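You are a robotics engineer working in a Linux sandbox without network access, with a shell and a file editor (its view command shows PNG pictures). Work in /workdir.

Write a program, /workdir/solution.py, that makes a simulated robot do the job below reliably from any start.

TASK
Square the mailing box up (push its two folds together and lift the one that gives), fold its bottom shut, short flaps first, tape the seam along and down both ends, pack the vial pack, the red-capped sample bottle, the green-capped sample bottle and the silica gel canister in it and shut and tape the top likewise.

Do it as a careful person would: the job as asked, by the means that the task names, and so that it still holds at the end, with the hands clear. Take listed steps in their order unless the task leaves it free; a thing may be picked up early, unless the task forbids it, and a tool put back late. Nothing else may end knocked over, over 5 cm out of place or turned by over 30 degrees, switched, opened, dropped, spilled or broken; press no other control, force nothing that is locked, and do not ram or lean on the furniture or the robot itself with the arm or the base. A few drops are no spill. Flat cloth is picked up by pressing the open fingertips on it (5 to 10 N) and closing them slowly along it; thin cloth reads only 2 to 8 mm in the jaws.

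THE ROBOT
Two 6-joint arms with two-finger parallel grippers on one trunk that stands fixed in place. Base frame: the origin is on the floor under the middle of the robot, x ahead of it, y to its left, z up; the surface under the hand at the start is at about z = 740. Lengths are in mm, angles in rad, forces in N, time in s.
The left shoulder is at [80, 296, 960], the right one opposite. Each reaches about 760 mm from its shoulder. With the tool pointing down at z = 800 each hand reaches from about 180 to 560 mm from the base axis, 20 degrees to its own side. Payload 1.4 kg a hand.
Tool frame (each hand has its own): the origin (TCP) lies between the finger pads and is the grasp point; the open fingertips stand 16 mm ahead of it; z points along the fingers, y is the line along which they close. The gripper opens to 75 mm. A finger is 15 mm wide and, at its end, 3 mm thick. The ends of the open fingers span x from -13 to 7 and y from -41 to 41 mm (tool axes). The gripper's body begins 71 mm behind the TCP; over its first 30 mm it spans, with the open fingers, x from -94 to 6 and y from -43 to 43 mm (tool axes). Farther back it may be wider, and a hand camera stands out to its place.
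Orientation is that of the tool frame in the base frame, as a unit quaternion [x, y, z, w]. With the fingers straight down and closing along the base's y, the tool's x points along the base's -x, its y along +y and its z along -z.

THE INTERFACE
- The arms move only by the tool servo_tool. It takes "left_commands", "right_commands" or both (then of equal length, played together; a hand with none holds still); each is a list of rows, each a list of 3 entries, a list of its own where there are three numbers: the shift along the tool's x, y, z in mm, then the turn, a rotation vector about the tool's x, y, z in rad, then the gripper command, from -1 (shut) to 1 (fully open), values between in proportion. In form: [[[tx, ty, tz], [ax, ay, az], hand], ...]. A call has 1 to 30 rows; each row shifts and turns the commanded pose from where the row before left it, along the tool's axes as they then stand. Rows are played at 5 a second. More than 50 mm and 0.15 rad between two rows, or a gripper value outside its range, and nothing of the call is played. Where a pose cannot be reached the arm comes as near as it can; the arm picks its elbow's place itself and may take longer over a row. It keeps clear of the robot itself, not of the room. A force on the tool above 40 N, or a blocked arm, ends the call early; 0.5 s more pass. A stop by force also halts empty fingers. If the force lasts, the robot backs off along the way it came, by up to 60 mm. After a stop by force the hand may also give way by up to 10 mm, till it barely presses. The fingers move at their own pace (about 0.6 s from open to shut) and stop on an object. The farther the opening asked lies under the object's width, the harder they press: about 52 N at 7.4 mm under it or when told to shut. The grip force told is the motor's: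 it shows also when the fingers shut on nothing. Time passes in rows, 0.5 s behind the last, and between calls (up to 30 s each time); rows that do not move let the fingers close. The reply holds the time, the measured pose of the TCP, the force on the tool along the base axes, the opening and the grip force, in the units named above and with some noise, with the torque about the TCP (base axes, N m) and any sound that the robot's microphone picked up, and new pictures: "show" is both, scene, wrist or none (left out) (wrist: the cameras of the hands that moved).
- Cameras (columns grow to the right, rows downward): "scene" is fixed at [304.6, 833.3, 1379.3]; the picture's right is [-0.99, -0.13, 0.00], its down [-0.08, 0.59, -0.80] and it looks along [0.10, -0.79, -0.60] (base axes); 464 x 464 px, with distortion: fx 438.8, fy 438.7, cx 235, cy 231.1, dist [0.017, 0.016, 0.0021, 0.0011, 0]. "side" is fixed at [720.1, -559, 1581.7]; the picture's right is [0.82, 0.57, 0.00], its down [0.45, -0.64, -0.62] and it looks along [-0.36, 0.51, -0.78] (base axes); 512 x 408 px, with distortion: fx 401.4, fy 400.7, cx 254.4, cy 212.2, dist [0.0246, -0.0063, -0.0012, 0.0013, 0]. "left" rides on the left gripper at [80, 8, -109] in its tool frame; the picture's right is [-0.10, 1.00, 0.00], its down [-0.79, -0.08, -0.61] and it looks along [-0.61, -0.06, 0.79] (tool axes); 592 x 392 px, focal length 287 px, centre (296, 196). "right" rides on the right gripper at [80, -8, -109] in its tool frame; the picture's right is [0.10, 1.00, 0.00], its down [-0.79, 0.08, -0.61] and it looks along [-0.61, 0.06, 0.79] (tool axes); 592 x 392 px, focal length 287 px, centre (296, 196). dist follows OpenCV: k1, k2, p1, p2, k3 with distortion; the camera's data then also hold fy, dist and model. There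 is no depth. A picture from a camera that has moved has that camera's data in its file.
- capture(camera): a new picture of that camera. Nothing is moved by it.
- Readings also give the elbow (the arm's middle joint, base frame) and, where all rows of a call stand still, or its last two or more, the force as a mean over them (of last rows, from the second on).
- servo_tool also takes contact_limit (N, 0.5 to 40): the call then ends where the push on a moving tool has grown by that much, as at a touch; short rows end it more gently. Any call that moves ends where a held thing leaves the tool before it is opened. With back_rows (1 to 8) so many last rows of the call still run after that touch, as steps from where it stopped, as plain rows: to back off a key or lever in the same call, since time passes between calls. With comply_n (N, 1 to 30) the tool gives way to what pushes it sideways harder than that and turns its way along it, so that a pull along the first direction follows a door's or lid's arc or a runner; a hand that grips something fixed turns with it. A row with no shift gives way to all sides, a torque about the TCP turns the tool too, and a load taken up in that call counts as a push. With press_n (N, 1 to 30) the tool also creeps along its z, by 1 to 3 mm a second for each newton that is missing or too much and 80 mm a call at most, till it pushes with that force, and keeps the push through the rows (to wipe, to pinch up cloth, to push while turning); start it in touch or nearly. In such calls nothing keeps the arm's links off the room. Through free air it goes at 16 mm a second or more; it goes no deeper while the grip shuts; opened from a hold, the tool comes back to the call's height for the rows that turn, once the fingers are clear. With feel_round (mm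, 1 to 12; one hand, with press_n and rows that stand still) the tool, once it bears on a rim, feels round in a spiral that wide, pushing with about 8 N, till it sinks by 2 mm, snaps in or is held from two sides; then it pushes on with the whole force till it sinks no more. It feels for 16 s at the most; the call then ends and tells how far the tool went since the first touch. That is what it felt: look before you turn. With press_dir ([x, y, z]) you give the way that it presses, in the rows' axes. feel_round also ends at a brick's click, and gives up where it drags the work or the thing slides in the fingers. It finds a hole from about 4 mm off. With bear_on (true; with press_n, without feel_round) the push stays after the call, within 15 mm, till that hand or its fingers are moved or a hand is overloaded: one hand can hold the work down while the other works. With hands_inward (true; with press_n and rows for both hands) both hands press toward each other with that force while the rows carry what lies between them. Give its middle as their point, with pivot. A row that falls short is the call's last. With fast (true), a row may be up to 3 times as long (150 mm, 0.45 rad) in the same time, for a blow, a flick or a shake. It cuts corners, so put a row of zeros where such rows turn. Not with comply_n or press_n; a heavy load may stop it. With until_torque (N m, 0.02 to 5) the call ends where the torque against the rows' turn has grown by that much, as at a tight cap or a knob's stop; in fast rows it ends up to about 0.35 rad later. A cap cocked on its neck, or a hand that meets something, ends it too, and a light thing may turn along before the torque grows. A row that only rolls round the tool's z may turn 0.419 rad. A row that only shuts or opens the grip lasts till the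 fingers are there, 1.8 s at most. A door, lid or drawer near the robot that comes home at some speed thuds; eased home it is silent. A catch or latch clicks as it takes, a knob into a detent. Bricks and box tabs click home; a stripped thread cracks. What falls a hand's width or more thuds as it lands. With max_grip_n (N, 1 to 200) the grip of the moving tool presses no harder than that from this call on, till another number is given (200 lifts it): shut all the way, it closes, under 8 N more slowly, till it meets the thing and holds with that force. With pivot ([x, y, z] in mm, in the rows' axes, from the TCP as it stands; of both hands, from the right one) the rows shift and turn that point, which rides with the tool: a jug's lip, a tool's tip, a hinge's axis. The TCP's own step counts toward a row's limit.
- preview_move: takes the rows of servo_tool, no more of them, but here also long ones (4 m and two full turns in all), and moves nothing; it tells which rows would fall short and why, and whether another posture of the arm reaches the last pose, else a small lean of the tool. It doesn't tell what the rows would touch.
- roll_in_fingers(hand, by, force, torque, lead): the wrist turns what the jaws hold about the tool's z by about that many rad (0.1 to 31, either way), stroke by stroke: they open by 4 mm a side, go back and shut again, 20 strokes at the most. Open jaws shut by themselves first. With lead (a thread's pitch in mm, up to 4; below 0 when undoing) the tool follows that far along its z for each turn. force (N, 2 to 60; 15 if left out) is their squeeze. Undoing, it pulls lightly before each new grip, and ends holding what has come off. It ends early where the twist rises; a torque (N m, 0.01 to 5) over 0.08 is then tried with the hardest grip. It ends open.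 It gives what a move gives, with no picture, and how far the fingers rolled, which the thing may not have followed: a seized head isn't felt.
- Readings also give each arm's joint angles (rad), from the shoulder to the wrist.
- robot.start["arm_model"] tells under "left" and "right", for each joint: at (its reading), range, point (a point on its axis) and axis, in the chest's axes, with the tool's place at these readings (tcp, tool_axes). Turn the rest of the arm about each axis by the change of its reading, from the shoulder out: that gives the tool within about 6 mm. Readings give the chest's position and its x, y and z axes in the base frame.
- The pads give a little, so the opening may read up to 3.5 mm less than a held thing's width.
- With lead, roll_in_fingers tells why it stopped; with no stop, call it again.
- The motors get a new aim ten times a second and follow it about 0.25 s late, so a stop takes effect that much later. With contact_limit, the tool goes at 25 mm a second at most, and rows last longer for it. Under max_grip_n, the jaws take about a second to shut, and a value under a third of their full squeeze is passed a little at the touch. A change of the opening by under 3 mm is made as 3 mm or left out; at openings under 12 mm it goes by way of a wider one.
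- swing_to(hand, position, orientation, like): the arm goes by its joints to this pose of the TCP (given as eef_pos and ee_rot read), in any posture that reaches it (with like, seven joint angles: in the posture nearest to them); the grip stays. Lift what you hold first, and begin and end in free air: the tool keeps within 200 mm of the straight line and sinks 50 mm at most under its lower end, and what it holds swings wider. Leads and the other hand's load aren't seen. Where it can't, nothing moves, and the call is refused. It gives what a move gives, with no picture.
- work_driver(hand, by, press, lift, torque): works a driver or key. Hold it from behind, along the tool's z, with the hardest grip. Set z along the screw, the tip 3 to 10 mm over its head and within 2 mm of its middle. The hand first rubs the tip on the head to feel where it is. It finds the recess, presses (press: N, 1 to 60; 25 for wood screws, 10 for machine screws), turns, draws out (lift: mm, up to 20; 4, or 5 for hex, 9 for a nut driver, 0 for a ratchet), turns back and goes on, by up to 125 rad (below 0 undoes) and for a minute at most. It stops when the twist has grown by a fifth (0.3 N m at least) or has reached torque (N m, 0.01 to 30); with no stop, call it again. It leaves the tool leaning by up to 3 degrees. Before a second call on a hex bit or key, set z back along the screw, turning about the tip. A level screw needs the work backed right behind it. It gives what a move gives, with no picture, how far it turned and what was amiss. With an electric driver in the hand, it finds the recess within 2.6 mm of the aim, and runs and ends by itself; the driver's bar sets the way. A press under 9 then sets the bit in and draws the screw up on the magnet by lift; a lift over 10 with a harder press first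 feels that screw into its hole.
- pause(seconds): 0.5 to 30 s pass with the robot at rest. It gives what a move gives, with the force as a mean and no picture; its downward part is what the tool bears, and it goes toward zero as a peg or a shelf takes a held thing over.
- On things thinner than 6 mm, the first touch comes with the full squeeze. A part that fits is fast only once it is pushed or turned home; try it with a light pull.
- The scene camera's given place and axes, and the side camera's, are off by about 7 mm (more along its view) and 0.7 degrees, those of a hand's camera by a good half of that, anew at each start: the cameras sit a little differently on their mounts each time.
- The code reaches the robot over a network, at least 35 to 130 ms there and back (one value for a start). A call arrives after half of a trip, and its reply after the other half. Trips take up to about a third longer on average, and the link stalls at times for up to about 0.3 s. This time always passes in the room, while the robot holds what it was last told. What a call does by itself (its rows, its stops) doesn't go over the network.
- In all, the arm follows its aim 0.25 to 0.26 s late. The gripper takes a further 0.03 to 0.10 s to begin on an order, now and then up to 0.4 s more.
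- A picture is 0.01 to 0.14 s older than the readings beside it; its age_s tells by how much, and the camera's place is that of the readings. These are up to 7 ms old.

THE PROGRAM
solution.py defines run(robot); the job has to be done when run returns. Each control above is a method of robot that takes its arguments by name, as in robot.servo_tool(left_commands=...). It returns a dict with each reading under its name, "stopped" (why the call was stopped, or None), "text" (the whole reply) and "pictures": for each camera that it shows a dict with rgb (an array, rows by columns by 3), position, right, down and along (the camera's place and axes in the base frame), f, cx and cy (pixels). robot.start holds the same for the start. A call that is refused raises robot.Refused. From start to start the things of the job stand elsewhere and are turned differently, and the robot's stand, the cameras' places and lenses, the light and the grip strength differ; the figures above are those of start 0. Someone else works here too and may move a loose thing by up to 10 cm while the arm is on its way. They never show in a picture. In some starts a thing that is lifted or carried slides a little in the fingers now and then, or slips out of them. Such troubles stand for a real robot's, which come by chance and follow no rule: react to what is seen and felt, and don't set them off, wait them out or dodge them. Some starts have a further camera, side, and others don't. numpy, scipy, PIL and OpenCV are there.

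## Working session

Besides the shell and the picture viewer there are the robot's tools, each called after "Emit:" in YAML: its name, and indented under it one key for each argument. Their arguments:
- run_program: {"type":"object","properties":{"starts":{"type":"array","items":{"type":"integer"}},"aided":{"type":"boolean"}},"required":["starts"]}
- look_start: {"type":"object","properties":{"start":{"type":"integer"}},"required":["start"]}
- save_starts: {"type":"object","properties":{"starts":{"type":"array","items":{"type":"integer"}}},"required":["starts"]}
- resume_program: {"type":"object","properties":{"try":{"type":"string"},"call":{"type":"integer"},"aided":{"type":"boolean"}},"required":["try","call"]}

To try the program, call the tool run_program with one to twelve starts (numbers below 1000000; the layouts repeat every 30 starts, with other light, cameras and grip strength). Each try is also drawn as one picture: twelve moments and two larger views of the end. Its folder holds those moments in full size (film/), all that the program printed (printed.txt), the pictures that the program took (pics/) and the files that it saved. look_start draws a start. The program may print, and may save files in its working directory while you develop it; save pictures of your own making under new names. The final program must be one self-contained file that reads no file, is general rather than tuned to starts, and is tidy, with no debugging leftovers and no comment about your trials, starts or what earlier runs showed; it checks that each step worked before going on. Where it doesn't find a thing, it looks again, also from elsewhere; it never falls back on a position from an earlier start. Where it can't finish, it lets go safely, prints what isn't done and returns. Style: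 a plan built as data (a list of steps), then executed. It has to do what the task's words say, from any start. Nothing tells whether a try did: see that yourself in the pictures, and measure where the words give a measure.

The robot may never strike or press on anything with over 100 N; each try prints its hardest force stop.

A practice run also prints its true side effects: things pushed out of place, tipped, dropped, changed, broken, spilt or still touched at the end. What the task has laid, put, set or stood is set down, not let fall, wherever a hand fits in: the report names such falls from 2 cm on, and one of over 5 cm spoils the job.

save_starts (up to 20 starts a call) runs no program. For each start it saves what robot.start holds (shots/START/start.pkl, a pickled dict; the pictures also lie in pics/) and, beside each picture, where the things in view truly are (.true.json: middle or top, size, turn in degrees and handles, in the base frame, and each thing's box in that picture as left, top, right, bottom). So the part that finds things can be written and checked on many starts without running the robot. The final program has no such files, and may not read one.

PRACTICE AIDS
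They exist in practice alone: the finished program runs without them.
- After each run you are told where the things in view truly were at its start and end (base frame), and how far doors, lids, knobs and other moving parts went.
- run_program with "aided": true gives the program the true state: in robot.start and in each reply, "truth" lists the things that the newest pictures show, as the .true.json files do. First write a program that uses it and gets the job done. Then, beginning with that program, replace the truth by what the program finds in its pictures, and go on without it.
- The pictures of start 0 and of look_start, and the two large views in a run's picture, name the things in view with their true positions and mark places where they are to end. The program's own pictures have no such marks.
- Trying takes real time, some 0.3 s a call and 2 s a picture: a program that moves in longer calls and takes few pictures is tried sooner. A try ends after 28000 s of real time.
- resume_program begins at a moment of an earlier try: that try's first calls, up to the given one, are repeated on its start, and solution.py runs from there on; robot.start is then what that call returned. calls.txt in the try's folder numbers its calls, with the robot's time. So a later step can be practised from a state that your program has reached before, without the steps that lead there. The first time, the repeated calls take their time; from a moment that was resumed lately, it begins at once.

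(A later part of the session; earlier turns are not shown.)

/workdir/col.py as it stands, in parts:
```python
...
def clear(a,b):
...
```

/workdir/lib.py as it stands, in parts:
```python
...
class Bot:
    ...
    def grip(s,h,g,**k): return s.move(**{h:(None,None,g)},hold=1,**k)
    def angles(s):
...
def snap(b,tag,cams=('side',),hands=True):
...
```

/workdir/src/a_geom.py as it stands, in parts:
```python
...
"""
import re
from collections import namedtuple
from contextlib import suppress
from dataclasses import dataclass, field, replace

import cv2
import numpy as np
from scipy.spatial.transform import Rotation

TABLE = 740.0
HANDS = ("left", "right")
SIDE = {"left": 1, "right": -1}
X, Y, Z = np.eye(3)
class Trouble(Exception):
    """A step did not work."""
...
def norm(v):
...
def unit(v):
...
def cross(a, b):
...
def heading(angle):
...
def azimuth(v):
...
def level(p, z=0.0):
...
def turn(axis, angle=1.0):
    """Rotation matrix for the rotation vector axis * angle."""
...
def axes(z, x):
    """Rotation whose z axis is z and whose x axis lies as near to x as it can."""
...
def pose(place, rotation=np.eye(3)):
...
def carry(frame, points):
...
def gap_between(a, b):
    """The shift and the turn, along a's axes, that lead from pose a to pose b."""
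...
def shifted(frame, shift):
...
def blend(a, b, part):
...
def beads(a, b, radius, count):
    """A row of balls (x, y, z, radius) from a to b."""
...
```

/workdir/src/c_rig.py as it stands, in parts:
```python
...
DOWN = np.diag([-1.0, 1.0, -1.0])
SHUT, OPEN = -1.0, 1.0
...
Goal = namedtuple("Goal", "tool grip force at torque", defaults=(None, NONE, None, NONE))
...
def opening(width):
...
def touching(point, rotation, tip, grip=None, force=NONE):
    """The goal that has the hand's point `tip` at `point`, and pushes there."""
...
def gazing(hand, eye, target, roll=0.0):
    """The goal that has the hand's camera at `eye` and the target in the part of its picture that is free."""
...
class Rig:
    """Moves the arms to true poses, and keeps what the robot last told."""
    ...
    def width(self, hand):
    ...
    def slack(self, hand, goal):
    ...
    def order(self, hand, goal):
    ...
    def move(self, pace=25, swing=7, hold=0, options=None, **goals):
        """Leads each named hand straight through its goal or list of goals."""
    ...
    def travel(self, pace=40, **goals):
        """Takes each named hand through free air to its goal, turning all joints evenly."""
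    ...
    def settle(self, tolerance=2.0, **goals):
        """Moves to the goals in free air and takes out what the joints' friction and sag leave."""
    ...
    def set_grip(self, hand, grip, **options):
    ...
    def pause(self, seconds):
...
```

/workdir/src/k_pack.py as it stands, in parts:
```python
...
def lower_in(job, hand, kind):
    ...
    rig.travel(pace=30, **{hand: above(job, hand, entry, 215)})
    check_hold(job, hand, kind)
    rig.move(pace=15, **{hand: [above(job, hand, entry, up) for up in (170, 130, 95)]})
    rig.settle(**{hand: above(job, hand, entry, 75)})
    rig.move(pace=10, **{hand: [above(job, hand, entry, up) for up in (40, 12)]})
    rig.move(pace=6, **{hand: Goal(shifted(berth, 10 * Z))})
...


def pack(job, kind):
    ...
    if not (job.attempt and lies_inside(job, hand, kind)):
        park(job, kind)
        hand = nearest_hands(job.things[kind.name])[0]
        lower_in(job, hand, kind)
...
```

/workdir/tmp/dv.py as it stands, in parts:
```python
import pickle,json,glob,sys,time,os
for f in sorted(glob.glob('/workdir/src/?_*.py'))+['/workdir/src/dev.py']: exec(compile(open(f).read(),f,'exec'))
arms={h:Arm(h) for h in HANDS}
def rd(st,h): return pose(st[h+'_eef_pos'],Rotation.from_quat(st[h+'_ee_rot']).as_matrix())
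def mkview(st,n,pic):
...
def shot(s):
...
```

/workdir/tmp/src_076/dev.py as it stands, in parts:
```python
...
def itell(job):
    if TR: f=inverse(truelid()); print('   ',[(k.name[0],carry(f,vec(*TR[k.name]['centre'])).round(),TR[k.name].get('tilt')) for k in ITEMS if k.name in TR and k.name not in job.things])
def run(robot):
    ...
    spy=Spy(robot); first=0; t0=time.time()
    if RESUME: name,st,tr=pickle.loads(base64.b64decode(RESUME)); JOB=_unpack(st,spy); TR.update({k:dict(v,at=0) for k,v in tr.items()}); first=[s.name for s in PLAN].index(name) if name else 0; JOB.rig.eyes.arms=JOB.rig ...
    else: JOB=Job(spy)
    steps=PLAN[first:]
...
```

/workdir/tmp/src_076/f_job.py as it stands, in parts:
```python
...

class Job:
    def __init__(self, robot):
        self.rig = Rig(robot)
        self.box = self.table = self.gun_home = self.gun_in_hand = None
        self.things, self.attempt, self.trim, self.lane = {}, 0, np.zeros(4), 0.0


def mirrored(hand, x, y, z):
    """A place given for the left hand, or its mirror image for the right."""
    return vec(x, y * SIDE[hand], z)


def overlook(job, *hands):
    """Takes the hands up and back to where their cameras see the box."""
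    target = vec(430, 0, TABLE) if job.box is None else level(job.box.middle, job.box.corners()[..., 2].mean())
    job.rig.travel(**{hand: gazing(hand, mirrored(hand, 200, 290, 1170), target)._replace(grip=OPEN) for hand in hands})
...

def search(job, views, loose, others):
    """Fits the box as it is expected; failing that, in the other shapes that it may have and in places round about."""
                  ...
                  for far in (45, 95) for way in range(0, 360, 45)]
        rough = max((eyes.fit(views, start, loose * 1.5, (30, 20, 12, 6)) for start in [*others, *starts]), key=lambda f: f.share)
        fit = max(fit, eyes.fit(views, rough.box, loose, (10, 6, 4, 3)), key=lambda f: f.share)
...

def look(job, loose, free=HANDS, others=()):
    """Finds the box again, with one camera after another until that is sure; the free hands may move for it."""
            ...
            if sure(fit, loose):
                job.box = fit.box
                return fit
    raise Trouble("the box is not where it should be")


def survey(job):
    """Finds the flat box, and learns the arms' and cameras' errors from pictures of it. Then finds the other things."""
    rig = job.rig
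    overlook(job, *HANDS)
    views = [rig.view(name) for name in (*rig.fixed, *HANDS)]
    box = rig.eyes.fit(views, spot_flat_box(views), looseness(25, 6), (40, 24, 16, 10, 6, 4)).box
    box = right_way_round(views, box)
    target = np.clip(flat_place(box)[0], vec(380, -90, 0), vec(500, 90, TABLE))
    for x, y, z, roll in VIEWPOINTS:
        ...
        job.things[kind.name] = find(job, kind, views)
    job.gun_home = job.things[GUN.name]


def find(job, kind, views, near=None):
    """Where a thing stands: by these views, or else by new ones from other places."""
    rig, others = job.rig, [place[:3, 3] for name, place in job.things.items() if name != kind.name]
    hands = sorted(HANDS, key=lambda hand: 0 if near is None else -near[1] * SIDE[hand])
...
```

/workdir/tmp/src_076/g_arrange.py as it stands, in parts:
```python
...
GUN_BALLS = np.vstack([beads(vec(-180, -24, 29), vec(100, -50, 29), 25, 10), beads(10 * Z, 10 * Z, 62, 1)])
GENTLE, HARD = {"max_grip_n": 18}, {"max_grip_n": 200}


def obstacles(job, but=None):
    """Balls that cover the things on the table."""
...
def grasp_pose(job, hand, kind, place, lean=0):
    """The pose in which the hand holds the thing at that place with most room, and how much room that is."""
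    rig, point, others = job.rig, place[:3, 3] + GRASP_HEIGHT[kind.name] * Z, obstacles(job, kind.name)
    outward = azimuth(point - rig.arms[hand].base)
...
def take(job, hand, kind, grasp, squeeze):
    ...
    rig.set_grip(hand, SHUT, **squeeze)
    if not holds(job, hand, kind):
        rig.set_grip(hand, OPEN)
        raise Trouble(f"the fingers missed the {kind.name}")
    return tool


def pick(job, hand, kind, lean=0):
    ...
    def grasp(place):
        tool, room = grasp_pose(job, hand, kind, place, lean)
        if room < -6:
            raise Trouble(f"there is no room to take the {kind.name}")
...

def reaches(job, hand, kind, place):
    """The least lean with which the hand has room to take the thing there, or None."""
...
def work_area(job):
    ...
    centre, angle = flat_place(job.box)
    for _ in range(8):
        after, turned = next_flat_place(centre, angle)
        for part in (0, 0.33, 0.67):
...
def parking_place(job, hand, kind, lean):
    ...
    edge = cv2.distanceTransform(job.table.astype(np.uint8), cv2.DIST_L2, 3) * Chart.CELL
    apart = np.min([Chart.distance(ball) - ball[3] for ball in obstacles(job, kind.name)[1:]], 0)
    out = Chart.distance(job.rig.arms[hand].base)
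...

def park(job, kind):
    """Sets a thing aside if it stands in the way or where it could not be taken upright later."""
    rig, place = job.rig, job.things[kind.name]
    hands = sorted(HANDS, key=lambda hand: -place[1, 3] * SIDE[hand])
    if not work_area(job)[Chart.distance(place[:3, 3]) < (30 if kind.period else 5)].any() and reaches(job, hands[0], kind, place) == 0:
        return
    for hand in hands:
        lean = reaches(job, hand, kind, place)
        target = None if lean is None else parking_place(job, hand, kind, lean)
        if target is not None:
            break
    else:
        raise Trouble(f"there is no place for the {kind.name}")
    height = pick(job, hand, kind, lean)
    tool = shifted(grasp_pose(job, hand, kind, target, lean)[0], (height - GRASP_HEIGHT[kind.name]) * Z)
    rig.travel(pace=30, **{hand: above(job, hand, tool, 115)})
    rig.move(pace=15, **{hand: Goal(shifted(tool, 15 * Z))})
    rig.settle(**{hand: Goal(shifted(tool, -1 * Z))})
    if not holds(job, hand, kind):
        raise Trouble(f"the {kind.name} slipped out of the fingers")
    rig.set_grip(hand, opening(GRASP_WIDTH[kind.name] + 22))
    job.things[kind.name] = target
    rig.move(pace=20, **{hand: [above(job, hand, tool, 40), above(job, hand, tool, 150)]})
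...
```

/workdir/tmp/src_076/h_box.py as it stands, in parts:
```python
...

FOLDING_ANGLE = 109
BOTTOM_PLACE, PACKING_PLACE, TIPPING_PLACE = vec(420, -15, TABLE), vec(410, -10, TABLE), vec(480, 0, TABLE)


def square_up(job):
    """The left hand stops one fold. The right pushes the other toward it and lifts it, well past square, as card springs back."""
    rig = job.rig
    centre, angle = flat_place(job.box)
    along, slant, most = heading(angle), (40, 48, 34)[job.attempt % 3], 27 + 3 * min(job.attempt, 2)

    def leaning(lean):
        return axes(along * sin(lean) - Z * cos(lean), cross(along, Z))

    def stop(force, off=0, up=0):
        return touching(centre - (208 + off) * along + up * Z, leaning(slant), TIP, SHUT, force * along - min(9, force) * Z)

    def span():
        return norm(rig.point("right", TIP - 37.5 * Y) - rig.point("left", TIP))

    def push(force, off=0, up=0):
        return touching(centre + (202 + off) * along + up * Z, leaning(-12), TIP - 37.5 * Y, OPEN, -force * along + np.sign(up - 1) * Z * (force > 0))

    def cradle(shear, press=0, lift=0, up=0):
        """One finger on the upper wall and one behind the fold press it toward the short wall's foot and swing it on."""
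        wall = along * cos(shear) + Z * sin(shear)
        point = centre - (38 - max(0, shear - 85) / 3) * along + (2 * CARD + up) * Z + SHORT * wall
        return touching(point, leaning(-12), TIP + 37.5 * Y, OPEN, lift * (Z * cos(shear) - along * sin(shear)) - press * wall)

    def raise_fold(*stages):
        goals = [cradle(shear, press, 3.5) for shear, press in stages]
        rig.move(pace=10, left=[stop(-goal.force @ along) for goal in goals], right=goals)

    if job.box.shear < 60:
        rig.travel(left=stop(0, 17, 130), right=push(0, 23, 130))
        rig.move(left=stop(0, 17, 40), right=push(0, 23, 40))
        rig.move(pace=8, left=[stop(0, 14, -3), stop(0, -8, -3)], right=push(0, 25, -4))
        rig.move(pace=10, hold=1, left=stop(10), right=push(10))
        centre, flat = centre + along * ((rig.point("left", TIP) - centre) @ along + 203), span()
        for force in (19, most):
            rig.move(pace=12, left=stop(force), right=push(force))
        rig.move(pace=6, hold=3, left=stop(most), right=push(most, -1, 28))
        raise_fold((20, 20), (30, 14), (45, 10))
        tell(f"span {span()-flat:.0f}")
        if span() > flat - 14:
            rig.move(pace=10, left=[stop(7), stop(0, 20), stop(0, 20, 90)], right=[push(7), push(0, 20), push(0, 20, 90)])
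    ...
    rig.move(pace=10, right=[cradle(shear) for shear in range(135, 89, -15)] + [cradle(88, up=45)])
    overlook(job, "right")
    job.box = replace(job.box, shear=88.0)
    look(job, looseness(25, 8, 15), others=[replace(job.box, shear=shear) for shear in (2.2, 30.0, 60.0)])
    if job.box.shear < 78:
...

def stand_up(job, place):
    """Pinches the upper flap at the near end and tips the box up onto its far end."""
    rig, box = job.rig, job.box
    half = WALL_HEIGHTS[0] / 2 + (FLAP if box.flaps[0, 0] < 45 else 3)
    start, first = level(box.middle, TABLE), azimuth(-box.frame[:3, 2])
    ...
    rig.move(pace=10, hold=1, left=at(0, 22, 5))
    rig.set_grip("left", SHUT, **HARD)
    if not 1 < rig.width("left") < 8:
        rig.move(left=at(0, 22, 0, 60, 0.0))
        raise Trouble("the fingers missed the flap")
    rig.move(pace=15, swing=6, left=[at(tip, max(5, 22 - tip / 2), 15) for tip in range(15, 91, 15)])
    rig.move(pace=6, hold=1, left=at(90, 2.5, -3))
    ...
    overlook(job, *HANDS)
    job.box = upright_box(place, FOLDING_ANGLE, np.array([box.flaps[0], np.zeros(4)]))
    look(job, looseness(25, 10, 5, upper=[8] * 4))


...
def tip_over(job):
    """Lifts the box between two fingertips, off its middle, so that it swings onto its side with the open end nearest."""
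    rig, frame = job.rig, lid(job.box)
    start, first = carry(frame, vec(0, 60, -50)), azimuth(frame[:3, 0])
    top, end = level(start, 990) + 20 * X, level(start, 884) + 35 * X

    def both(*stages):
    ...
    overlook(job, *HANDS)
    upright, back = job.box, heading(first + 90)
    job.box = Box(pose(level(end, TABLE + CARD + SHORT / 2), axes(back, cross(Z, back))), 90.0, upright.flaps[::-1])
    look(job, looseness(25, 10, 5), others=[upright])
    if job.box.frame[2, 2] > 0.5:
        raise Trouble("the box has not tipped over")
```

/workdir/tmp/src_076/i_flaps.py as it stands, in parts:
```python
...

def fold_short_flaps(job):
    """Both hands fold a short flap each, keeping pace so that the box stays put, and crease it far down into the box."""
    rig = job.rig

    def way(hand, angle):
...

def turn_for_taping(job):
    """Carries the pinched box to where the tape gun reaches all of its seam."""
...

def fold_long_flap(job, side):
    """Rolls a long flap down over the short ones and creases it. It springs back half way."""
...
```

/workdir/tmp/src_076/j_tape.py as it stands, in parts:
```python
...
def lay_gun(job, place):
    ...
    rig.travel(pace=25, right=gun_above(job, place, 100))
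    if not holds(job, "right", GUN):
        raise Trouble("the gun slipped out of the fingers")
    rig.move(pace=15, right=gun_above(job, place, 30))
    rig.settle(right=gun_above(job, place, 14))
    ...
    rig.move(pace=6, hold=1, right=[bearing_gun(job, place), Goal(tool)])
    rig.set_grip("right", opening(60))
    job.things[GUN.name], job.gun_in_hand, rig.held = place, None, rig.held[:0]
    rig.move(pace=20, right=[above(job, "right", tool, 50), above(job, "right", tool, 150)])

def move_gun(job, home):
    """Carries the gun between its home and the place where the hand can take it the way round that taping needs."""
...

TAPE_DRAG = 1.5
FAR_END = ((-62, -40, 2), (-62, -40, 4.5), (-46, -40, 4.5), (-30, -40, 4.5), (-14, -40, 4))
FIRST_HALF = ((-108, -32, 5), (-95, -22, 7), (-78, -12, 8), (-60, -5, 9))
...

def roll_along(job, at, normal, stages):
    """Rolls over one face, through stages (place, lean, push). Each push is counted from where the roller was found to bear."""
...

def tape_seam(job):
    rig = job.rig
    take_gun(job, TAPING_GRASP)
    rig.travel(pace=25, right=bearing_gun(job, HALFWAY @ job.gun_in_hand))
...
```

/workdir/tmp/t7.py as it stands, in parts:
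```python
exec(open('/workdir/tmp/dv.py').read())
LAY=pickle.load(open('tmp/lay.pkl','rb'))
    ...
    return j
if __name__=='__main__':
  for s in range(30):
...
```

```bash
cd /workdir && cat > tmp/ed.py <<'E'
def sub(f,a,b,n=1):
    f='/workdir/src/'+f+'.py'; s=open(f).read(); assert s.count(a)>=1,(f,a); open(f,'w').write(s.replace(a,b) if n==0 else s.replace(a,b,n))
def fn(f,name,new):
    import re
    f='/workdir/src/'+f+'.py'; s=open(f).read(); m=re.search(r'^(def|class) '+name+r'\b.*?(?=^\S|\Z)',s[:],re.S|re.M)
    m=re.search(r'^(?:def|class) '+name+r'\b[^\n]*\n(?:[ \n][^\n]*\n|\n)*',s,re.M); assert m,name
    open(f,'w').write(s[:m.start()]+(new.strip('\n')+'\n\n\n' if new.strip() else '')+s[m.end():])
E
python3 - <<'E'
exec(open('/workdir/tmp/ed.py').read())
import re
def fn(f,name,new):
    f='/workdir/src/'+f+'.py'; L=open(f).read().split('\n'); a=[i for i,l in enumerate(L) if re.match(r'(def|class) '+name+r'\b',l)][0]
    b=next((i for i in range(a+1,len(L)) if L[i] and not L[i].startswith(' ')),len(L)-1)
    open(f,'w').write('\n'.join(L[:a]+(new.strip('\n').split('\n')+['',''] if new.strip() else [])+L[b:]))
open('/workdir/tmp/ed.py','w').write('''import re
def sub(f,a,b,n=1):
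    f='/workdir/src/'+f+'.py'; s=open(f).read(); assert s.count(a)>=1,(f,a); open(f,'w').write(s.replace(a,b) if n==0 else s.replace(a,b,n))
def fn(f,name,new):
    f='/workdir/src/'+f+'.py'; L=open(f).read().split('\\n'); a=[i for i,l in enumerate(L) if re.match(r'(def|class) '+name+r'\\b',l)][0]
    b=next((i for i in range(a+1,len(L)) if L[i] and not L[i].startswith(' ')),len(L)-1)
    open(f,'w').write('\\n'.join(L[:a]+(new.strip('\\n').split('\\n')+['',''] if new.strip() else [])+L[b:]))
''')
fn('f_job','Job','''
class Job:
    """What is known so far. `shapes` are other states that the box may be in during the present step."""

    def __init__(self, robot):
        self.rig = Rig(robot)
        self.box = self.table = self.gun_home = self.gun_in_hand = None
        self.things, self.packed, self.loads = {}, set(), {}
        self.shapes, self.attempt = [], 0
        self.trim, self.lane = np.zeros(4), 0.0

    def others(self, kind):
        """The places of all other things that stand on the table."""
        return {name: place for name, place in self.things.items() if name != kind.name and name not in self.packed}
''')
sub('f_job','def search(job, views, loose, others):','def search(job, views, loose):')
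sub('f_job','[*others, *starts]','[*job.shapes, *starts]')
sub('f_job','def look(job, loose, free=HANDS, others=()):','def look(job, loose, free=HANDS):')
sub('f_job','search(job, views, loose, others)','search(job, views, loose)')
sub('f_job','''                job.box = fit.box
                return fit
''','''                job.box = fit.box
                return views
''')
sub('f_job','''    raise Trouble("the box is not where it should be")
''','''    raise Trouble("the box is not where it should be")


def inspect(job, loose):
    """Finds the box again with both hands out of the way. Returns pictures of it from both sides."""
    overlook(job, *HANDS)
    views = look(job, loose)
    return views + [job.rig.view(hand) for hand in HANDS if hand not in [view.name for view in views]]
''')
sub('f_job','''    job.gun_home = job.things[GUN.name]
''','')
sub('f_job','[place[:3, 3] for name, place in job.things.items() if name != kind.name]','[place[:3, 3] for place in job.others(kind).values()]')

fn('g_arrange','obstacles','''
def obstacles(job, kind):
    """Balls that cover the other things on the table, and the box once it stands."""
    shapes = {VIALS.name: beads(vec(-20, 0, 16), vec(20, 0, 16), 28, 3), CANISTER.name: beads(20 * Z, 20 * Z, 28, 1), GUN.name: GUN_BALLS}
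    placed = [(place, shapes.get(name, beads(20 * Z, 52 * Z, 20, 2))) for name, place in job.others(kind).items()]
    if job.box.shear > 45:
        placed.append((job.box.frame, np.c_[CUBE * vec(65, 30, 45) + 40 * Z, np.full(8, 75)]))
    return np.vstack([np.c_[carry(place, balls[:, :3]), balls[:, 3]] for place, balls in placed])
''')
sub('g_arrange','obstacles(job, kind.name)[1:]','obstacles(job, kind)')
sub('g_arrange','obstacles(job, kind.name)','obstacles(job, kind)')
fn('g_arrange','holds','''
def nearest_hands(place):
    return sorted(HANDS, key=lambda hand: -place[1, 3] * SIDE[hand])


def check_hold(job, hand, kind):
    if abs(job.rig.width(hand) - GRASP_WIDTH[kind.name]) > 9:
        raise Trouble(f"the fingers do not hold the {kind.name}")


def release(job, hand, room):
    job.rig.set_grip(hand, opening(job.rig.width(hand) + room))
    job.loads.pop(hand, None)
''')
sub('g_arrange','''    if not holds(job, hand, kind):
        rig.set_grip(hand, OPEN)
        raise Trouble(f"the fingers missed the {kind.name}")
    return tool
''','''    check_hold(job, hand, kind)
    job.loads[hand] = (kind, tool)
    return tool
''')
sub('g_arrange','''        if room < -6:''','''        if room < LEAST_ROOM:''')
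sub('g_arrange','''GENTLE, HARD =''','''LEAST_ROOM = -6
GENTLE, HARD =''')
sub('g_arrange','''def reaches(job''','''def set_down(job, hand, kind, tool):
    rig = job.rig
    rig.travel(pace=30, **{hand: above(job, hand, tool, 115)})
    rig.move(pace=15, **{hand: Goal(shifted(tool, 15 * Z))})
    rig.settle(**{hand: Goal(shifted(tool, -1 * Z))})
    release(job, hand, 22)
    rig.move(pace=20, **{hand: [above(job, hand, tool, 40), above(job, hand, tool, 150)]})


def reaches(job''')
sub('g_arrange','''    for _ in range(8):
        after, turned = next_flat_place''','''    for _ in range(8 if job.box.shear < 45 else 0):
        after, turned = next_flat_place''')
fn('g_arrange','park','''
def park(job, kind):
    """Sets a thing aside, where it can be taken upright later."""
    place = job.things[kind.name]
    for hand in nearest_hands(place):
        lean = reaches(job, hand, kind, place)
        target = None if lean is None else parking_place(job, hand, kind, lean)
        if target is not None:
            break
    else:
        raise Trouble(f"there is no place for the {kind.name}")
    height = pick(job, hand, kind, lean)
    set_down(job, hand, kind, shifted(grasp_pose(job, hand, kind, target, lean)[0], (height - GRASP_HEIGHT[kind.name]) * Z))
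    job.things[kind.name] = target


def make_room(job, kind):
    place = job.things[kind.name]
    in_the_way = work_area(job)[Chart.distance(place[:3, 3]) < (30 if kind.period else 5)].any()
    if in_the_way or reaches(job, nearest_hands(place)[0], kind, place) != 0:
        park(job, kind)
''')
sub('k_pack','''        park(job, kind)
        hand = nearest''','''        if grasp_pose(job, hand, kind, job.things[kind.name])[1] < LEAST_ROOM:
            park(job, kind)
        hand = nearest''')

# ---- box
fn('h_box','square_up','''
def square_up(job):
    """The left hand stops one fold. The right pushes the other toward it and lifts it, well past square, as card springs back."""
    if job.box.shear > SQUARE_ENOUGH:
        return
    flat = job.box.shear < 8
    if flat and job.attempt:
        place_flat_box(job)
    rig, (centre, angle) = job.rig, flat_place(job.box)
    along, slant, most = heading(angle), (40, 48, 34)[job.attempt % 3], 27 + 3 * min(job.attempt, 2)
    job.shapes += [replace(job.box, shear=shear) for shear in (2.2, 30.0, 60.0, 88.0)]

    def leaning(lean):
        return axes(along * sin(lean) - Z * cos(lean), cross(along, Z))

    def stop(force, off=0, up=0):
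        return touching(centre - (208 + off) * along + up * Z, leaning(slant), TIP, SHUT, force * along - min(9, force) * Z)

    def span():
        return norm(rig.point("right", TIP - 37.5 * Y) - rig.point("left", TIP))

    def push(force, off=0, up=0):
        return touching(centre + (202 + off) * along + up * Z, leaning(-12), TIP - 37.5 * Y, OPEN, -force * along + np.sign(up - 1) * Z * (force > 0))

    def cradle(shear, press=0, lift=0, up=0):
        """One finger on the upper wall and one behind the fold press it toward the short wall's foot and swing it on."""
        wall = along * cos(shear) + Z * sin(shear)
        point = centre - (38 - max(0, shear - 85) / 3) * along + (2 * CARD + up) * Z + SHORT * wall
        return touching(point, leaning(-12), TIP + 37.5 * Y, OPEN, lift * (Z * cos(shear) - along * sin(shear)) - press * wall)

    def raise_fold(*stages):
        goals = [cradle(shear, press, 3.5) for shear, press in stages]
        rig.move(pace=10, left=[stop(-goal.force @ along) for goal in goals], right=goals)

    if flat:
        rig.travel(left=stop(0, 17, 130), right=push(0, 23, 130))
        rig.move(left=stop(0, 17, 40), right=push(0, 23, 40))
        rig.move(pace=8, left=[stop(0, 14, -3), stop(0, -8, -3)], right=push(0, 25, -4))
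        rig.move(pace=10, hold=1, left=stop(10), right=push(10))
        centre, at_first = centre + along * ((rig.point("left", TIP) - centre) @ along + 203), span()
        for force in (19, most):
            rig.move(pace=12, left=stop(force), right=push(force))
        rig.move(pace=6, hold=3, left=stop(most), right=push(most, -1, 28))
        raise_fold((20, 20), (30, 14), (45, 10))
        tell(f"span {span()-at_first:.0f}")
        if span() > at_first - 14:
            rig.move(pace=10, left=[stop(7), stop(0, 20), stop(0, 20, 90)], right=[push(7), push(0, 20), push(0, 20, 90)])
            raise Trouble("the fold did not give")
    else:
        rig.travel(left=stop(0, 17, 130), right=cradle(job.box.shear, up=70))
        rig.move(pace=10, left=[stop(0, 14, -3), stop(0, -3, -3)], right=[cradle(job.box.shear, up=20), cradle(job.box.shear)])
    raise_fold(*[(shear, 8) for shear in range(30, 106, 15) if shear > (45 if flat else job.box.shear)])
    rig.move(pace=10, left=stop(0), right=cradle(105, 8, 2))
    rig.move(pace=15, left=[stop(0, 30, 25), stop(0, 65, 130), stop(0, 90, 230)])
    overlook(job, "left")
    rig.move(pace=10, right=[cradle(shear, 4, 4) for shear in (115, 125, 135, 142)])
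    rig.pause(5)
    tell("over")
    rig.move(pace=10, right=[cradle(shear) for shear in range(135, 89, -15)] + [cradle(88, up=45)])
    overlook(job, "right")
    job.box = replace(job.box, shear=88.0)
    look(job, looseness(25, 8, 15))
    if job.box.shear <= SQUARE_ENOUGH:
        raise Trouble("the box has not come up square")


def upright(box):
    return box.frame[2, 2] > 0.5
''')
sub('h_box','FOLDING_ANGLE = 109\n','SQUARE_ENOUGH, FOLDING_ANGLE = 78, 109\n')
sub('h_box','''    rig, box = job.rig, job.box
    half =''','''    if upright(job.box):
        return
    rig, box = job.rig, job.box
    standing = upright_box(place, FOLDING_ANGLE, np.array([box.flaps[0], np.zeros(4)]))
    job.shapes.append(standing)
    half =''')
sub('h_box','''    rig.set_grip("left", SHUT, **HARD)
    if not 1 < rig.width("left") < 8:
        rig.move(left=at(0, 22, 0, 60, 0.0))
        raise Trouble("the fingers missed the flap")
''','''    pinch_card(job)
''')
sub('h_box','''def stand_up(job''','''def pinch_card(job):
    job.rig.set_grip("left", SHUT, **HARD)
    if not 1 < job.rig.width("left") < 8:
        raise Trouble("the fingers missed the flap")


def stand_up(job''')
sub('h_box','''    job.box = upright_box(place, FOLDING_ANGLE, np.array([box.flaps[0], np.zeros(4)]))
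    look(job, looseness(25, 10, 5, upper=[8] * 4))
''','''    job.box = standing
    look(job, looseness(25, 10, 5, upper=[8] * 4))
    if not upright(job.box):
        raise Trouble("the box has not come upright")
''')
sub('h_box','''    rig, frame = job.rig, lid(job.box)
    start, first = carry(frame, vec(0, 60, -50)), azimuth(frame[:3, 0])
    top, end = level(start, 990) + 20 * X, level(start, 884) + 35 * X
''','''    if not upright(job.box):
        return
    face_robot(job)
    rig, frame = job.rig, lid(job.box)
    start, first = carry(frame, vec(0, 60, -50)), azimuth(frame[:3, 0])
    top, end, back = level(start, 990) + 20 * X, level(start, 884) + 35 * X, heading(first + 90)
    lying = Box(pose(level(end, TABLE + CARD + SHORT / 2), axes(back, cross(Z, back))), 90.0, job.box.flaps[::-1])
    job.shapes += [job.box, lying]
''')
sub('h_box','''    upright, back = job.box, heading(first + 90)
    job.box = Box(pose(level(end, TABLE + CARD + SHORT / 2), axes(back, cross(Z, back))), 90.0, upright.flaps[::-1])
    look(job, looseness(25, 10, 5), others=[upright])
    if job.box.frame[2, 2] > 0.5:
''','''    job.box = lying
    look(job, looseness(25, 10, 5))
    if upright(job.box):
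''')

# ---- flaps
sub('i_flaps','''def fold_short_flaps(job):
    """Both hands fold a short flap each, keeping pace so that the box stays put, and crease it far down into the box."""
    rig = job.rig
''','''def stands_up(views, box, side):
    """Whether the pictures show card, outside the box's outline, where that upper flap would be if it were not folded."""
    outlines = [cv2.dilate(view.silhouette(box.corners())[0], np.ones((7, 7))).astype(np.float32) for view in views]

    def evidence(angle):
        corners, total = with_flaps(box, {side: angle}).corners()[8 + side], 0
        points = np.linspace(np.linspace(corners[0], corners[1], 8), np.linspace(corners[4], corners[5], 8), 14).reshape(-1, 3)
        for view, outline in zip(views, outlines):
            pixels = view.project(points)
            total += ((2 * view.sample(view.tan, pixels) - 1) * view.sees(points) * (1 - view.sample(outline, pixels))).sum()
        return total

    return max(map(evidence, (0, 15, 30, 45))) > 12


def fold_short_flaps(job):
    """Both hands fold a short flap each, keeping pace so that the box stays put, and crease it far down into the box."""
    rig = job.rig
    if norm(level(job.box.middle - BOTTOM_PLACE)) > 40 or abs(azimuth(job.box.frame[:3, 0]) - FOLDING_ANGLE) > 9:
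        carry_box(job, BOTTOM_PLACE, FOLDING_ANGLE)
        let_flap_go(job, FAR, job.box.flaps[1, FAR])
''')
sub('i_flaps','''    overlook(job, *HANDS)
    job.box = with_flaps(job.box, {1: 92, 3: 92})
    look(job, looseness(20, 8, 5, upper=(8, 0, 8, 0)))
    if min(angles.values()) < CREASE - 12:
''','''    folded_box = job.box = with_flaps(job.box, {1: 92, 3: 92})
    views = inspect(job, looseness(20, 8, 5, upper=(8, 0, 8, 0)))
    if min(angles.values()) < CREASE - 12 or any(stands_up(views, with_flaps(job.box, {1: 92, 3: 92}), side) for side in (1, 3)):
''')
sub('i_flaps','folded_box = job.box =','job.box =')
sub('i_flaps','''    rig.set_grip("left", SHUT, **HARD)
    if not 1 < rig.width("left") < 8:
        rig.move(left=flap_pinch(job, side, angle, 60, grip=0.0))
        raise Trouble("the fingers missed the flap")
''','''    pinch_card(job)


def let_flap_go(job, side, angle):
    job.rig.set_grip("left", -0.4)
    job.rig.move(pace=12, left=[flap_pinch(job, side, angle, 60), flap_pinch(job, side, angle, 65, up=60)])
    overlook(job, "left")
    job.box = with_flaps(job.box, {side: angle})
    look(job, looseness(15, 6, 5, upper=(12, 0, 12, 0)))
''')
fn('i_flaps','turn_for_taping','''
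def carry_box(job, place, angle):
    """Pinches the far flap and carries the box by it to a new place, just clear of the table. The hand keeps its hold."""
    pinch_long_flap(job, FAR)
    start, first, path = job.box.middle, azimuth(job.box.frame[:3, 0]), []
    for part, up in ((0, 4), (0.25, 4), (0.5, 4), (0.75, 4), (1, 4), (1, 0)):
        job.box = upright_box(start + (place - start) * part, first + (angle - first) * part, job.box.flaps)
        path.append(flap_pinch(job, FAR, job.box.flaps[1, FAR], up=up))
    job.rig.move(pace=12, swing=3.5, hold=2, left=path)
    look(job, looseness(15, 8, 5, upper=(8, 0, 5, 0)), ("right",))
''')
fn('i_flaps','fold_long_flap','''
def fold_long_flap(job, side, place):
    """Rolls a long flap down over the short ones and creases it. It springs back half way."""
    rig = job.rig
    if side == FAR:
        carry_box(job, place, TAPING_ANGLE)
    else:
        pinch_long_flap(job, side)
    first = job.box.flaps[1, side]
    job.shapes += [with_flaps(job.box, {side: angle}) for angle in (first, 23, 46)]
    rig.move(pace=8, swing=4.5, hold=1, left=[flap_pinch(job, side, angle, press=7) for angle in np.linspace(first, 78, 6)])
    rig.pause(10)
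    tell("rolled")
    rig.move(pace=10, hold=1, left=[flap_pinch(job, side, 60, press=3), flap_pinch(job, side, 46, press=1)])
    let_flap_go(job, side, 46)
    if job.box.flaps[1, side] < 33:
        raise Trouble("a long flap has not folded")
''')

# ---- tape
sub('j_tape','''    if not holds(job, "right", GUN):
        raise Trouble("the gun slipped out of the fingers")
''','''    check_hold(job, "right", GUN)
''')
sub('j_tape','''    rig.set_grip("right", opening(60))
''','''    release(job, "right", 38)
''')
fn('j_tape','move_gun','''
def move_gun(job, target):
    """Carries the gun to the target and sees that it lies there."""
    rig = job.rig
    grasps = [pose(HANDLE - 5 * X, turn(Y, -lean) @ DOWN) for lean in (0, 10, 20, 30, 40)]
    take_gun(job, max(grasps, key=lambda g: min(6, *[rig.slack("right", Goal(p @ g)) for p in (job.things[GUN.name], target)])))
    if job.gun_home is None:
        job.gun_home = job.things[GUN.name]
    lay_gun(job, target)
    rig.set_grip("right", OPEN)
    job.things[GUN.name] = find(job, GUN, [rig.view("right")], target[:3, 3])
    miss = gap_between(target, job.things[GUN.name])
    tell(f"gun miss {miss}")
    if norm(miss[:3]) > 25 or norm(miss[3:]) > 12:
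        raise Trouble("the gun does not lie where it should")


def lay_gun_ready(job):
    """Lays the gun where the hand can take it the way round that taping needs."""
    move_gun(job, GUN_REST)


def put_gun_back(job):
    move_gun(job, job.gun_home)
    overlook(job, *HANDS)
''')
sub('j_tape','''def tape_seam(job):
    rig = job.rig
    take_gun''','''def tape_contrast(views, frame, place, normal):
    """How much more orange a place on the seam's line is than the card beside it; None where no view shows it."""
    points, contrasts = carry(frame, place + vec(-12, 12, -46, 46)[:, None] * Y), []
    for view in views:
        if view.sees(points).all() and unit(view.frame[:3, 3] - points[0]) @ frame[:3, :3] @ normal > 0.2:
            red, _, blue = view.sample(view.colour, view.project(points)).T + 3
            contrasts.append(np.log(red / blue) @ vec(1, 1, -1, -1) / 2)
    return max(contrasts, default=None)


def check_tape(job):
    views, frame = inspect(job, looseness(15, 8, 5, upper=(8, 0, 8, 0))), lid(job.box)
    if job.box.flaps[1, [FAR, NEAR]].min() < 80:
        raise Trouble("the flaps have sprung open")
    for name, normal, places in (("seam", Z, np.linspace(vec(-105, 0, 2), vec(105, 0, 2), 15)),
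                                 ("near end", X, np.linspace(vec(123, 0, -12), vec(123, 0, -30), 3)),
                                 ("far end", -X, np.linspace(vec(-123, 0, -12), vec(-123, 0, -30), 3))):
        contrasts = [tape_contrast(views, frame, place, normal) for place in places]
        tell(f"{name} {[c and round(float(c), 2) for c in contrasts]}")
        if sum(contrast is not None and contrast < TAPE_CONTRAST for contrast in contrasts) > 1:
            raise Trouble(f"there is no tape on the {name}")


def tape_seam(job, place):
    rig = job.rig
    job.shapes += [with_flaps(job.box, {FAR: far, NEAR: near}) for far in (50, 90) for near in (50, 90)]
    if rig.slack("right", Goal(job.things[GUN.name] @ TAPING_GRASP)) < 3:
        lay_gun_ready(job)
    take_gun''')
sub('j_tape','''    overlook(job, "right")
    look(job, looseness(15, 8, 5, upper=(8, 0, 8, 0)))
''','''    check_tape(job)
''')
sub('j_tape','def tape_seam(job, place):','def tape_seam(job):')
sub('j_tape','TAPE_DRAG = 1.5\n','TAPE_DRAG, TAPE_CONTRAST = 1.5, 0.08\n')
E
cat > src/z_plan.py <<'E'
# ---------------------------------------------------------------- the plan

Step = namedtuple("Step", "name act arguments tries", defaults=((), 4))


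def shutting(end, taping_place):
    return [Step(f"{end}: fold the short flaps", fold_short_flaps),
            Step(f"{end}: fold the far long flap", fold_long_flap, (FAR, taping_place)),
            Step(f"{end}: fold the near long flap", fold_long_flap, (NEAR, taping_place)),
            Step(f"{end}: tape the seam", tape_seam)]


PLAN = [
    Step("find the box and the things", survey),
    *[Step(f"make room: {kind.name}", make_room, (kind,)) for kind in ITEMS],
    Step("slide the flat box into reach", place_flat_box),
    Step("lay the tape gun ready", lay_gun_ready),
    Step("square the box up", square_up),
    Step("stand it bottom up", stand_up, (BOTTOM_PLACE,)),
    *shutting("bottom", TAPING_PLACE),
    Step("tip it onto its side", tip_over),
    Step("stand it on its bottom", stand_up, (PACKING_PLACE,)),
    *[Step(f"pack the {kind.name}", pack, (kind,)) for kind in ITEMS],
    *shutting("top", TAPING_PLACE),
    Step("put the tape gun back", put_gun_back),
]


def let_go(job):
    """Takes the hands clear, the right one first as the left may be steadying the box, and puts back what they still hold."""
    rig = job.rig
    rig.pause(1)
    for hand in HANDS[::-1]:
        if rig.width(hand) < 8:
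            job.loads.pop(hand, None)
        tool = rig.tool(hand)
        with suppress(Trouble):
            if hand not in job.loads:
                rig.move(hold=2, **{hand: Goal(tool, opening(rig.width(hand) + 20))})
                tool = tool @ pose(-45 * Z)
            rise = max(0, 1040 - tool[2, 3])
            rig.move(pace=15, **{hand: [above(job, hand, tool, part * rise) for part in (0, 0.33, 0.67, 1)]})
    for hand, (kind, tool) in list(job.loads.items()):
        if kind is GUN:
            rig.travel(pace=25, right=bearing_gun(job, HALFWAY @ job.gun_in_hand))
            lay_gun(job, job.things[GUN.name])
        else:
            rig.travel(pace=30, **{hand: above(job, hand, tool, 220)})
            set_down(job, hand, kind, tool)
    rig.held = rig.held[:0]
    overlook(job, *HANDS)


def perform(job, step):
    """Tries a step till it has worked. Before each new try the hands let go and the box is looked for afresh."""
    job.shapes = [job.box] if job.box else []
    for job.attempt in range(step.tries):
        try:
            if job.attempt:
                let_go(job)
                if job.box:
                    look(job, looseness(30, 12, 8, upper=(12, 0, 12, 0)))
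            step.act(job, *step.arguments)
            return True
        except Trouble as trouble:
            print(f"{step.name}: {trouble}")
    return False


def execute(job, steps):
    for number, step in enumerate(steps):
        if not perform(job, step):
            with suppress(Trouble):
                let_go(job)
            print("Not done:", "; ".join(step.name for step in steps[number:]))
            return
    print("The box is packed, shut and taped.")


def run(robot):
    execute(Job(robot), PLAN)
E
./bd && cat > tmp/u15.py <<'E'
exec(open('tmp/dv.py').read())
for r in ['75:22']+[f'76:{s}' for s in (0,3,13,22,7,9)]:
    R=Run(r)
    for k,x in enumerate(R.snap):
        if not x[1]: continue
        prev=R.snap[k-1][1] if k else ''
        if k and ('short flaps' in prev or 'tape the' in prev or 'on its bottom' in prev):
            j=R.job(k); f=[f for f in R.fits if max(f[0])<=x[0]][-1]; V=[R.view(n) for n in f[0]]
            if 'tape' in prev: print(r,[v.name for v in V],[[c and round(float(c),2) for c in [tape_contrast(V,lid(j.box),p,n) for p in P]] for n,P in ((Z,np.linspace(vec(-105,0,2),vec(105,0,2),8)),(X,np.linspace(vec(123,0,-12),vec(123,0,-30),3)),(-X,np.linspace(vec(-123,0,-12),vec(-123,0,-30),3)),(X,[vec(123,0,-80)]))])
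            else: print(r,prev[:12],[v.name for v in V],[bool(stands_up(V,with_flaps(j.box,{1:92,3:92}),s)) for s in (1,3)])
E
python3 tmp/u15.py
```

```text
75:22 ['side', 'left'] [[0.76, 0.76, 0.8, 0.81, 0.82, 0.84, 0.85, 0.87], [0.84, 0.83, 0.79], [None, None, None], [-0.02]]
75:22 stand it on  ['side', 'left'] [False, True]
75:22 top: fold th ['left', 'side', 'right', 'scene', 'left'] [True, True]
76:0 bottom: fold ['side', 'left'] [False, False]
76:0 ['side', 'right'] [[0.89, 0.88, 0.89, 0.88, 0.91, 0.92, 0.91, 0.92], [None, None, None], [0.24, 0.17, 0.17], [None]]
76:0 stand it on  ['side', 'scene', 'left'] [True, True]
76:3 bottom: fold ['side', 'left'] [False, False]
76:3 ['side', 'left'] [[0.87, 0.83, 0.84, 0.86, 0.86, 0.87, 0.86, 0.65], [None, None, None], [0.39, 0.38, 0.33], [None]]
76:3 stand it on  ['side', 'right'] [True, False]
76:3 top: fold th ['left'] [False, False]
76:13 bottom: fold ['left'] [False, False]
76:13 ['left'] [[0.92, 0.88, 0.86, 0.88, 0.88, 0.89, 0.89, 0.88], [None, None, None], [None, None, None], [None]]
76:13 stand it on  ['side', 'left'] [False, True]
76:13 top: fold th ['side', 'left'] [False, False]
76:22 bottom: fold ['side', 'left'] [False, False]
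76:22 ['side', 'left'] [[0.85, 0.84, 0.85, 0.87, 0.87, 0.89, 0.92, 0.92], [0.9, 0.86, 0.83], [None, None, None], [0.02]]
76:22 stand it on  ['side', 'left'] [False, True]
76:22 top: fold th ['left'] [False, False]
76:7 bottom: fold ['scene', 'left'] [False, False]
76:7 ['right'] [[0.86, 0.87, 0.88, 0.87, 0.9, 0.88, 0.87, 0.91], [None, None, None], [None, None, None], [None]]
76:7 stand it on  ['side', 'right'] [True, False]
76:7 top: fold th ['left'] [False, False]
76:9 bottom: fold ['left'] [False, False]
76:9 ['left'] [[0.87, 0.87, 0.89, 0.88, 0.9, 0.87, 0.93, 0.9], [0.84, None, None], [None, None, None], [None]]
76:9 stand it on  ['left'] [False, True]
```

```bash
cd /workdir && python3 - <<'E'
exec(open('/workdir/tmp/ed.py').read())
fn('f_job','inspect','''
def inspect(job, loose):
    """Finds the box again. Returns pictures of it from both hands, and any others that this took."""
    views = look(job, loose)
    return views + [job.rig.view(hand) for hand in HANDS if hand not in [view.name for view in views]]
''')
sub('i_flaps','''    job.box = with_flaps(job.box, {1: 92, 3: 92})
    views =''','''    overlook(job, *HANDS)
    job.box = with_flaps(job.box, {1: 92, 3: 92})
    views =''')
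sub('i_flaps','stands_up(views, with_flaps(job.box, {1: 92, 3: 92}), side)','stands_up(views, job.box, side)')
sub('j_tape','''def check_tape(job):
''','''def check_tape(job):
    job.rig.travel(**{hand: gazing(hand, eye, carry(lid(job.box), vec(70 * SIDE[hand], 0, -50)))._replace(grip=OPEN)
                      for hand, eye in zip(HANDS, (vec(200, 290, 1170), vec(400, -480, 1150)))})
''')
sub('j_tape','1.5, 0.08','1.5, 0.1')
sub('dev',"JOB.rig.eyes.arms=JOB.rig.arms\n","JOB.rig.eyes.arms=JOB.rig.arms; JOB.__dict__.update({k:v for k,v in dict(packed=set(),loads={},shapes=[]).items() if k not in JOB.__dict__})\n")
sub('dev',"if k.name in TR and k.name not in job.things","if k.name in TR and k.name in job.packed")
E
cat > tmp/dry.py <<'E'
exec(open('/workdir/tmp/dv.py').read())
REP=[]; WAY=[]; STEP=None
def setp(rig,h,T):
    O=rig.arms[h].order(T); rig.reply[h+'_eef_pos']=O[:3,3]; rig.reply[h+'_ee_rot']=Rotation.from_matrix(O[:3,:3]).as_quat()
def shelf(B):
    d=np.maximum(np.abs(B[:,:3]-vec(20,0,820))-vec(140,440,20),0); return (np.linalg.norm(d,axis=1)-B[:,3]).min()
def note(rig,cmd,ln,f=1):
    A=dict(rig.aim); A.update(cmd)
    B={h:arms[h].balls(A[h],(rig.grip[h]+1)*37.5) for h in HANDS}
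    if f==1: WAY.append((ln,A))
    for h,o in cmd.items():
        sl=arms[h].slack(o); col=(np.hypot(*(B[h][-34:,:2]-arms[h].base[:2]).T)-B[h][-34:,3]).min()
        REP.append((ln,h,sl.min(),int(sl.argmin()),clearance(B['left'],B['right']),col,shelf(B[h][13:])))
def line():
    f=sys._getframe(2); x=''
    while f.f_code.co_name in('settle','move','roll_to','overlook','travel','mv','tv','<lambda>','roll_along'):
        if f.f_code.co_name=='roll_to': x=f"({f.f_locals['point'][0]:.0f},{f.f_locals['point'][2]:.0f},{f.f_locals['lean']:.0f})"
        f=f.f_back
    return f"{f.f_code.co_name[:12]}{x or ':'+str(f.f_lineno)}"
def mv(rig,pace=25,swing=7,hold=0,options=None,**goals):
    P={h:[g] if isinstance(g,Goal) else g for h,g in goals.items()}; ln=line()
    for i in range(max(map(len,P.values()))):
        G={h:p[min(i,len(p)-1)] for h,p in P.items()}; O={h:rig.order(h,g) for h,g in G.items()}
        for h,g in G.items():
            if g.grip is not None: rig.grip[h]=g.grip
            setp(rig,h,g.tool)
        for f in(.5,1): note(rig,{h:blend(rig.aim[h],O[h],f) for h in G},ln,0)
        rig.aim.update({h:arms[h].reachable(o) for h,o in O.items()}); WAY.append((ln,dict(rig.aim)))
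def tv(rig,pace=40,**goals):
    ln=line(); Q={h:(arms[h].solve(rig.aim[h])[0],arms[h].solve(arms[h].reachable(rig.order(h,g)))[0]) for h,g in goals.items()}
    for f in np.linspace(0,1,5)[1:]: note(rig,{h:arms[h].tool(Q[h][0]+(Q[h][1]-Q[h][0])*f) for h in goals},ln)
    for h,g in goals.items(): rig.aim[h]=arms[h].tool(Q[h][1]); setp(rig,h,g.tool); rig.grip[h]=rig.grip[h] if g.grip is None else g.grip
def pl(rig,paths,*a,**k):
    for h,p in paths.items(): setp(rig,h,rig.arms[h].true_pose(p[-1][0])); rig.aim[h]=p[-1][0]
Rig.move=mv; Rig.travel=tv; Rig.settle=lambda s,**g:mv(s,**g); Rig.play=pl; Rig.pause=lambda s,t:0; Rig.view=lambda s,n:None; Rig.width=lambda s,h:3
Rig.set_grip=lambda s,h,g,**k:s.grip.__setitem__(h,g)
look=lambda *a,**k:[]; inspect=look; find=lambda job,kind,*a:job.things[kind.name]; check_hold=measure_gun=line_up=tell=gtell=itell=lambda *a,**k:0; heard=lambda *a:True
spot=lambda kind,v,near,r:pose(near); stands_up=lambda *a:False
def round_edge(job,at,normal,lean,push):
    ahead=cross(Y,normal)
    for c in ((8,16) if normal[2]==0 else (20,35)): roll_to(job,at+c*ahead-(c>30)*18*Z,lean,TAPE_DRAG*ahead-push*normal)
    return vec(-111,0,12) if normal[2]==0 else vec(136,0,-12)
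def job_at(run,part):
    R=Run(run); k=[i for i,x in enumerate(R.snap) if x[1] and part in x[1]][0]; j=R.job(k); j.__dict__.update({k:v for k,v in dict(packed=set(),loads={},shapes=[]).items() if k not in j.__dict__}); return j
def dry(j,steps,show=True,lims=(1,10,110,15)):
    out={}
    for st in steps:
        REP.clear()
        try: st.act(j,*st.arguments)
        except Trouble as e: print('  TROUBLE',e)
        bad={}
        for ln,h,sl,k,cl,col,sf in REP:
            for key,val,lim in ((f'{ln}{h[0]} j{k+1}',sl,lims[0]),(f'{ln} arms',cl,lims[1]),(f'{ln}{h[0]} col',col,lims[2]),(f'{ln}{h[0]} shelf',sf,lims[3])):
                if val<lim: bad[key]=min(bad.get(key,999),round(val))
        if show: print(st.name,bad)
        out[st.name]=bad
    return out
if __name__=='__main__':
    j=job_at(sys.argv[1],sys.argv[2]); dry(j,PLAN[[sys.argv[2] in s.name for s in PLAN].index(True):])
E
python3 tmp/dry.py 76:3 "stand it bottom"
```

```text
stand it bottom up {'stand_up:105l j4': -6}
bottom: fold the short flaps {'fold_short_f:74r j4': -5}
bottom: fold the far long flap {}
bottom: fold the near long flap {}
bottom: tape the seam {'check_tape:192l col': 110}
tip it onto its side {}
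stand it on its bottom {}
pack the vial pack {}
pack the red-capped sample bottle {}
pack the green-capped sample bottle {'lower_in:35r col': 105}
pack the silica gel canister {}
top: fold the short flaps {}
top: fold the far long flap {'fold_long_fl:127l shelf': -18, 'fold_long_fl:127l j4': -3}
top: fold the near long flap {'fold_long_fl:127l shelf': 4, 'fold_long_fl:127l j4': -2}
top: tape the seam {'tape_seam(136,-38,74)r shelf': 5, 'check_tape:192l col': 107}
put the tape gun back {'put_gun_back:96l col': 108}
```

```bash
cd /workdir && cat > tmp/u16.py <<'E'
exec(open('tmp/dry.py').read().split("if __name__")[0])
for ang in (130,124):
  TAPING_ANGLE=ang
  for x,y in ((430,-105),(450,-105),(450,-125),(465,-115),(470,-90)):
    o={}
    for s in (3,13,22,7):
        j=job_at(f'76:{s}','top: fold the far'); r=dry(j,shutting('top',vec(x,y,740))[1:],False,(1,15,100,12))
        for k,b in r.items():
            for kk,v in b.items(): kk=k[14:17]+' '+kk.replace('tape_seam','').replace('fold_long_fl',''); o[kk]=min(o.get(kk,999),v)
    print(ang,x,y,o)
E
python3 tmp/u16.py
```

```text
130 430 -105 {'far :127l shelf': -22, 'far :127l j4': -6, 'nea :127l shelf': -2, 'nea :127l j4': -5, 'sea (136,-38,74)r shelf': -1, 'sea (136,-27,74)r shelf': 11}
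130 450 -105 {'far :127l shelf': -14, 'far :127l j4': -3, 'sea (136,-38,74)r shelf': 8, 'nea :127l j4': -2}
130 450 -125 {'far :127l shelf': -14, 'sea (136,-38,74)r shelf': 7, 'far :127l j4': 0, 'sea (136,-38,74)r j4': 1, 'nea :127l j4': 1}
130 465 -115 {'far :127l shelf': -5, 'far :127l j4': 0}
130 470 -90 {'far :127l j4': -3, 'far :127l shelf': -4, 'nea :127l j4': 0}
124 430 -105 {'far :127l shelf': -17, 'far :127l j4': -7, 'nea :127l j4': -2, 'sea round_edge(147,-6,72) arms': 11, 'nea :127l shelf': 9, 'sea (136,-38,74)r shelf': 9}
124 450 -105 {'far :127l j4': -5, 'far :127l shelf': -7, 'sea round_edge(147,-6,72) arms': 8, 'sea round_edge(132,12,72) arms': 14, 'sea (136,-12,74) arms': 14}
124 450 -125 {'far :127l shelf': -6, 'far :127l j4': -1}
124 465 -115 {'far :127l shelf': 4, 'far :127l j4': -1, 'sea round_edge(147,-6,72) arms': 10}
124 470 -90 {'far :127l j4': -4, 'sea round_edge(132,12,72) arms': 1, 'sea round_edge(147,-6,72) arms': -8, 'sea (136,-12,74) arms': -1, 'far :127l shelf': 5, 'sea (112,12,68) arms': 15, 'sea (136,-16,74) arms': 13, 'sea (108,12,55) arms': 15}
```

```bash
cd /workdir && cat > tmp/u17.py <<'E'
exec(open('tmp/dv.py').read())
ims=[]
F=pose(vec(430,-105,842.5),turn(Z,130))
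def gunpts(point,lean):
    att=axes(Y,-X*sin(lean)-Z*cos(lean)); g=F@pose(point,att)@pose(-ROLLER)
    P=np.array([(55*cos(a),55*sin(a),z) for a in range(0,360,20) for z in (0,56)]+[(x,-24,29) for x in range(-190,0,15)]+[(106,-58,0),(106,-58,58)],float); return carry(g,P)
G=gunpts(vec(-162,0,-62),-40)
for s in range(30):
    st,T,V=shot(s); xs,ys=np.meshgrid(np.arange(850,250,-2.5),np.arange(400,-550,-2.5),indexing='ij'); P=np.stack([xs,ys,np.full_like(xs,740)],-1)
    v=max([v for v in V if v.name in('scene','side')],key=lambda v:v.sees(P[::8,::8][:14]).mean()*unit(v.frame[:3,3]-vec(650,-100,740))@vec(-.5,0,.8)+0)
    im=v.sample(v.rgb,v.project(P)).copy()
    px=lambda p:(int((400-p[1])/2.5),int((850-p[0])/2.5))
    for p in G: cv2.circle(im,px(p),1,(0,255,0) if p[2]>830 else (255,0,0),-1)
    cv2.polylines(im,[np.array([px(carry(F,vec(a*122,b*87,0))) for a,b in((1,1),(1,-1),(-1,-1),(-1,1))])],True,(255,255,0))
    cv2.putText(im,str(s),(5,230),0,.6,(255,255,255)); ims.append(im)
mont(ims,5,1)
E
python3 tmp/u17.py
```

```text
(no output)
```

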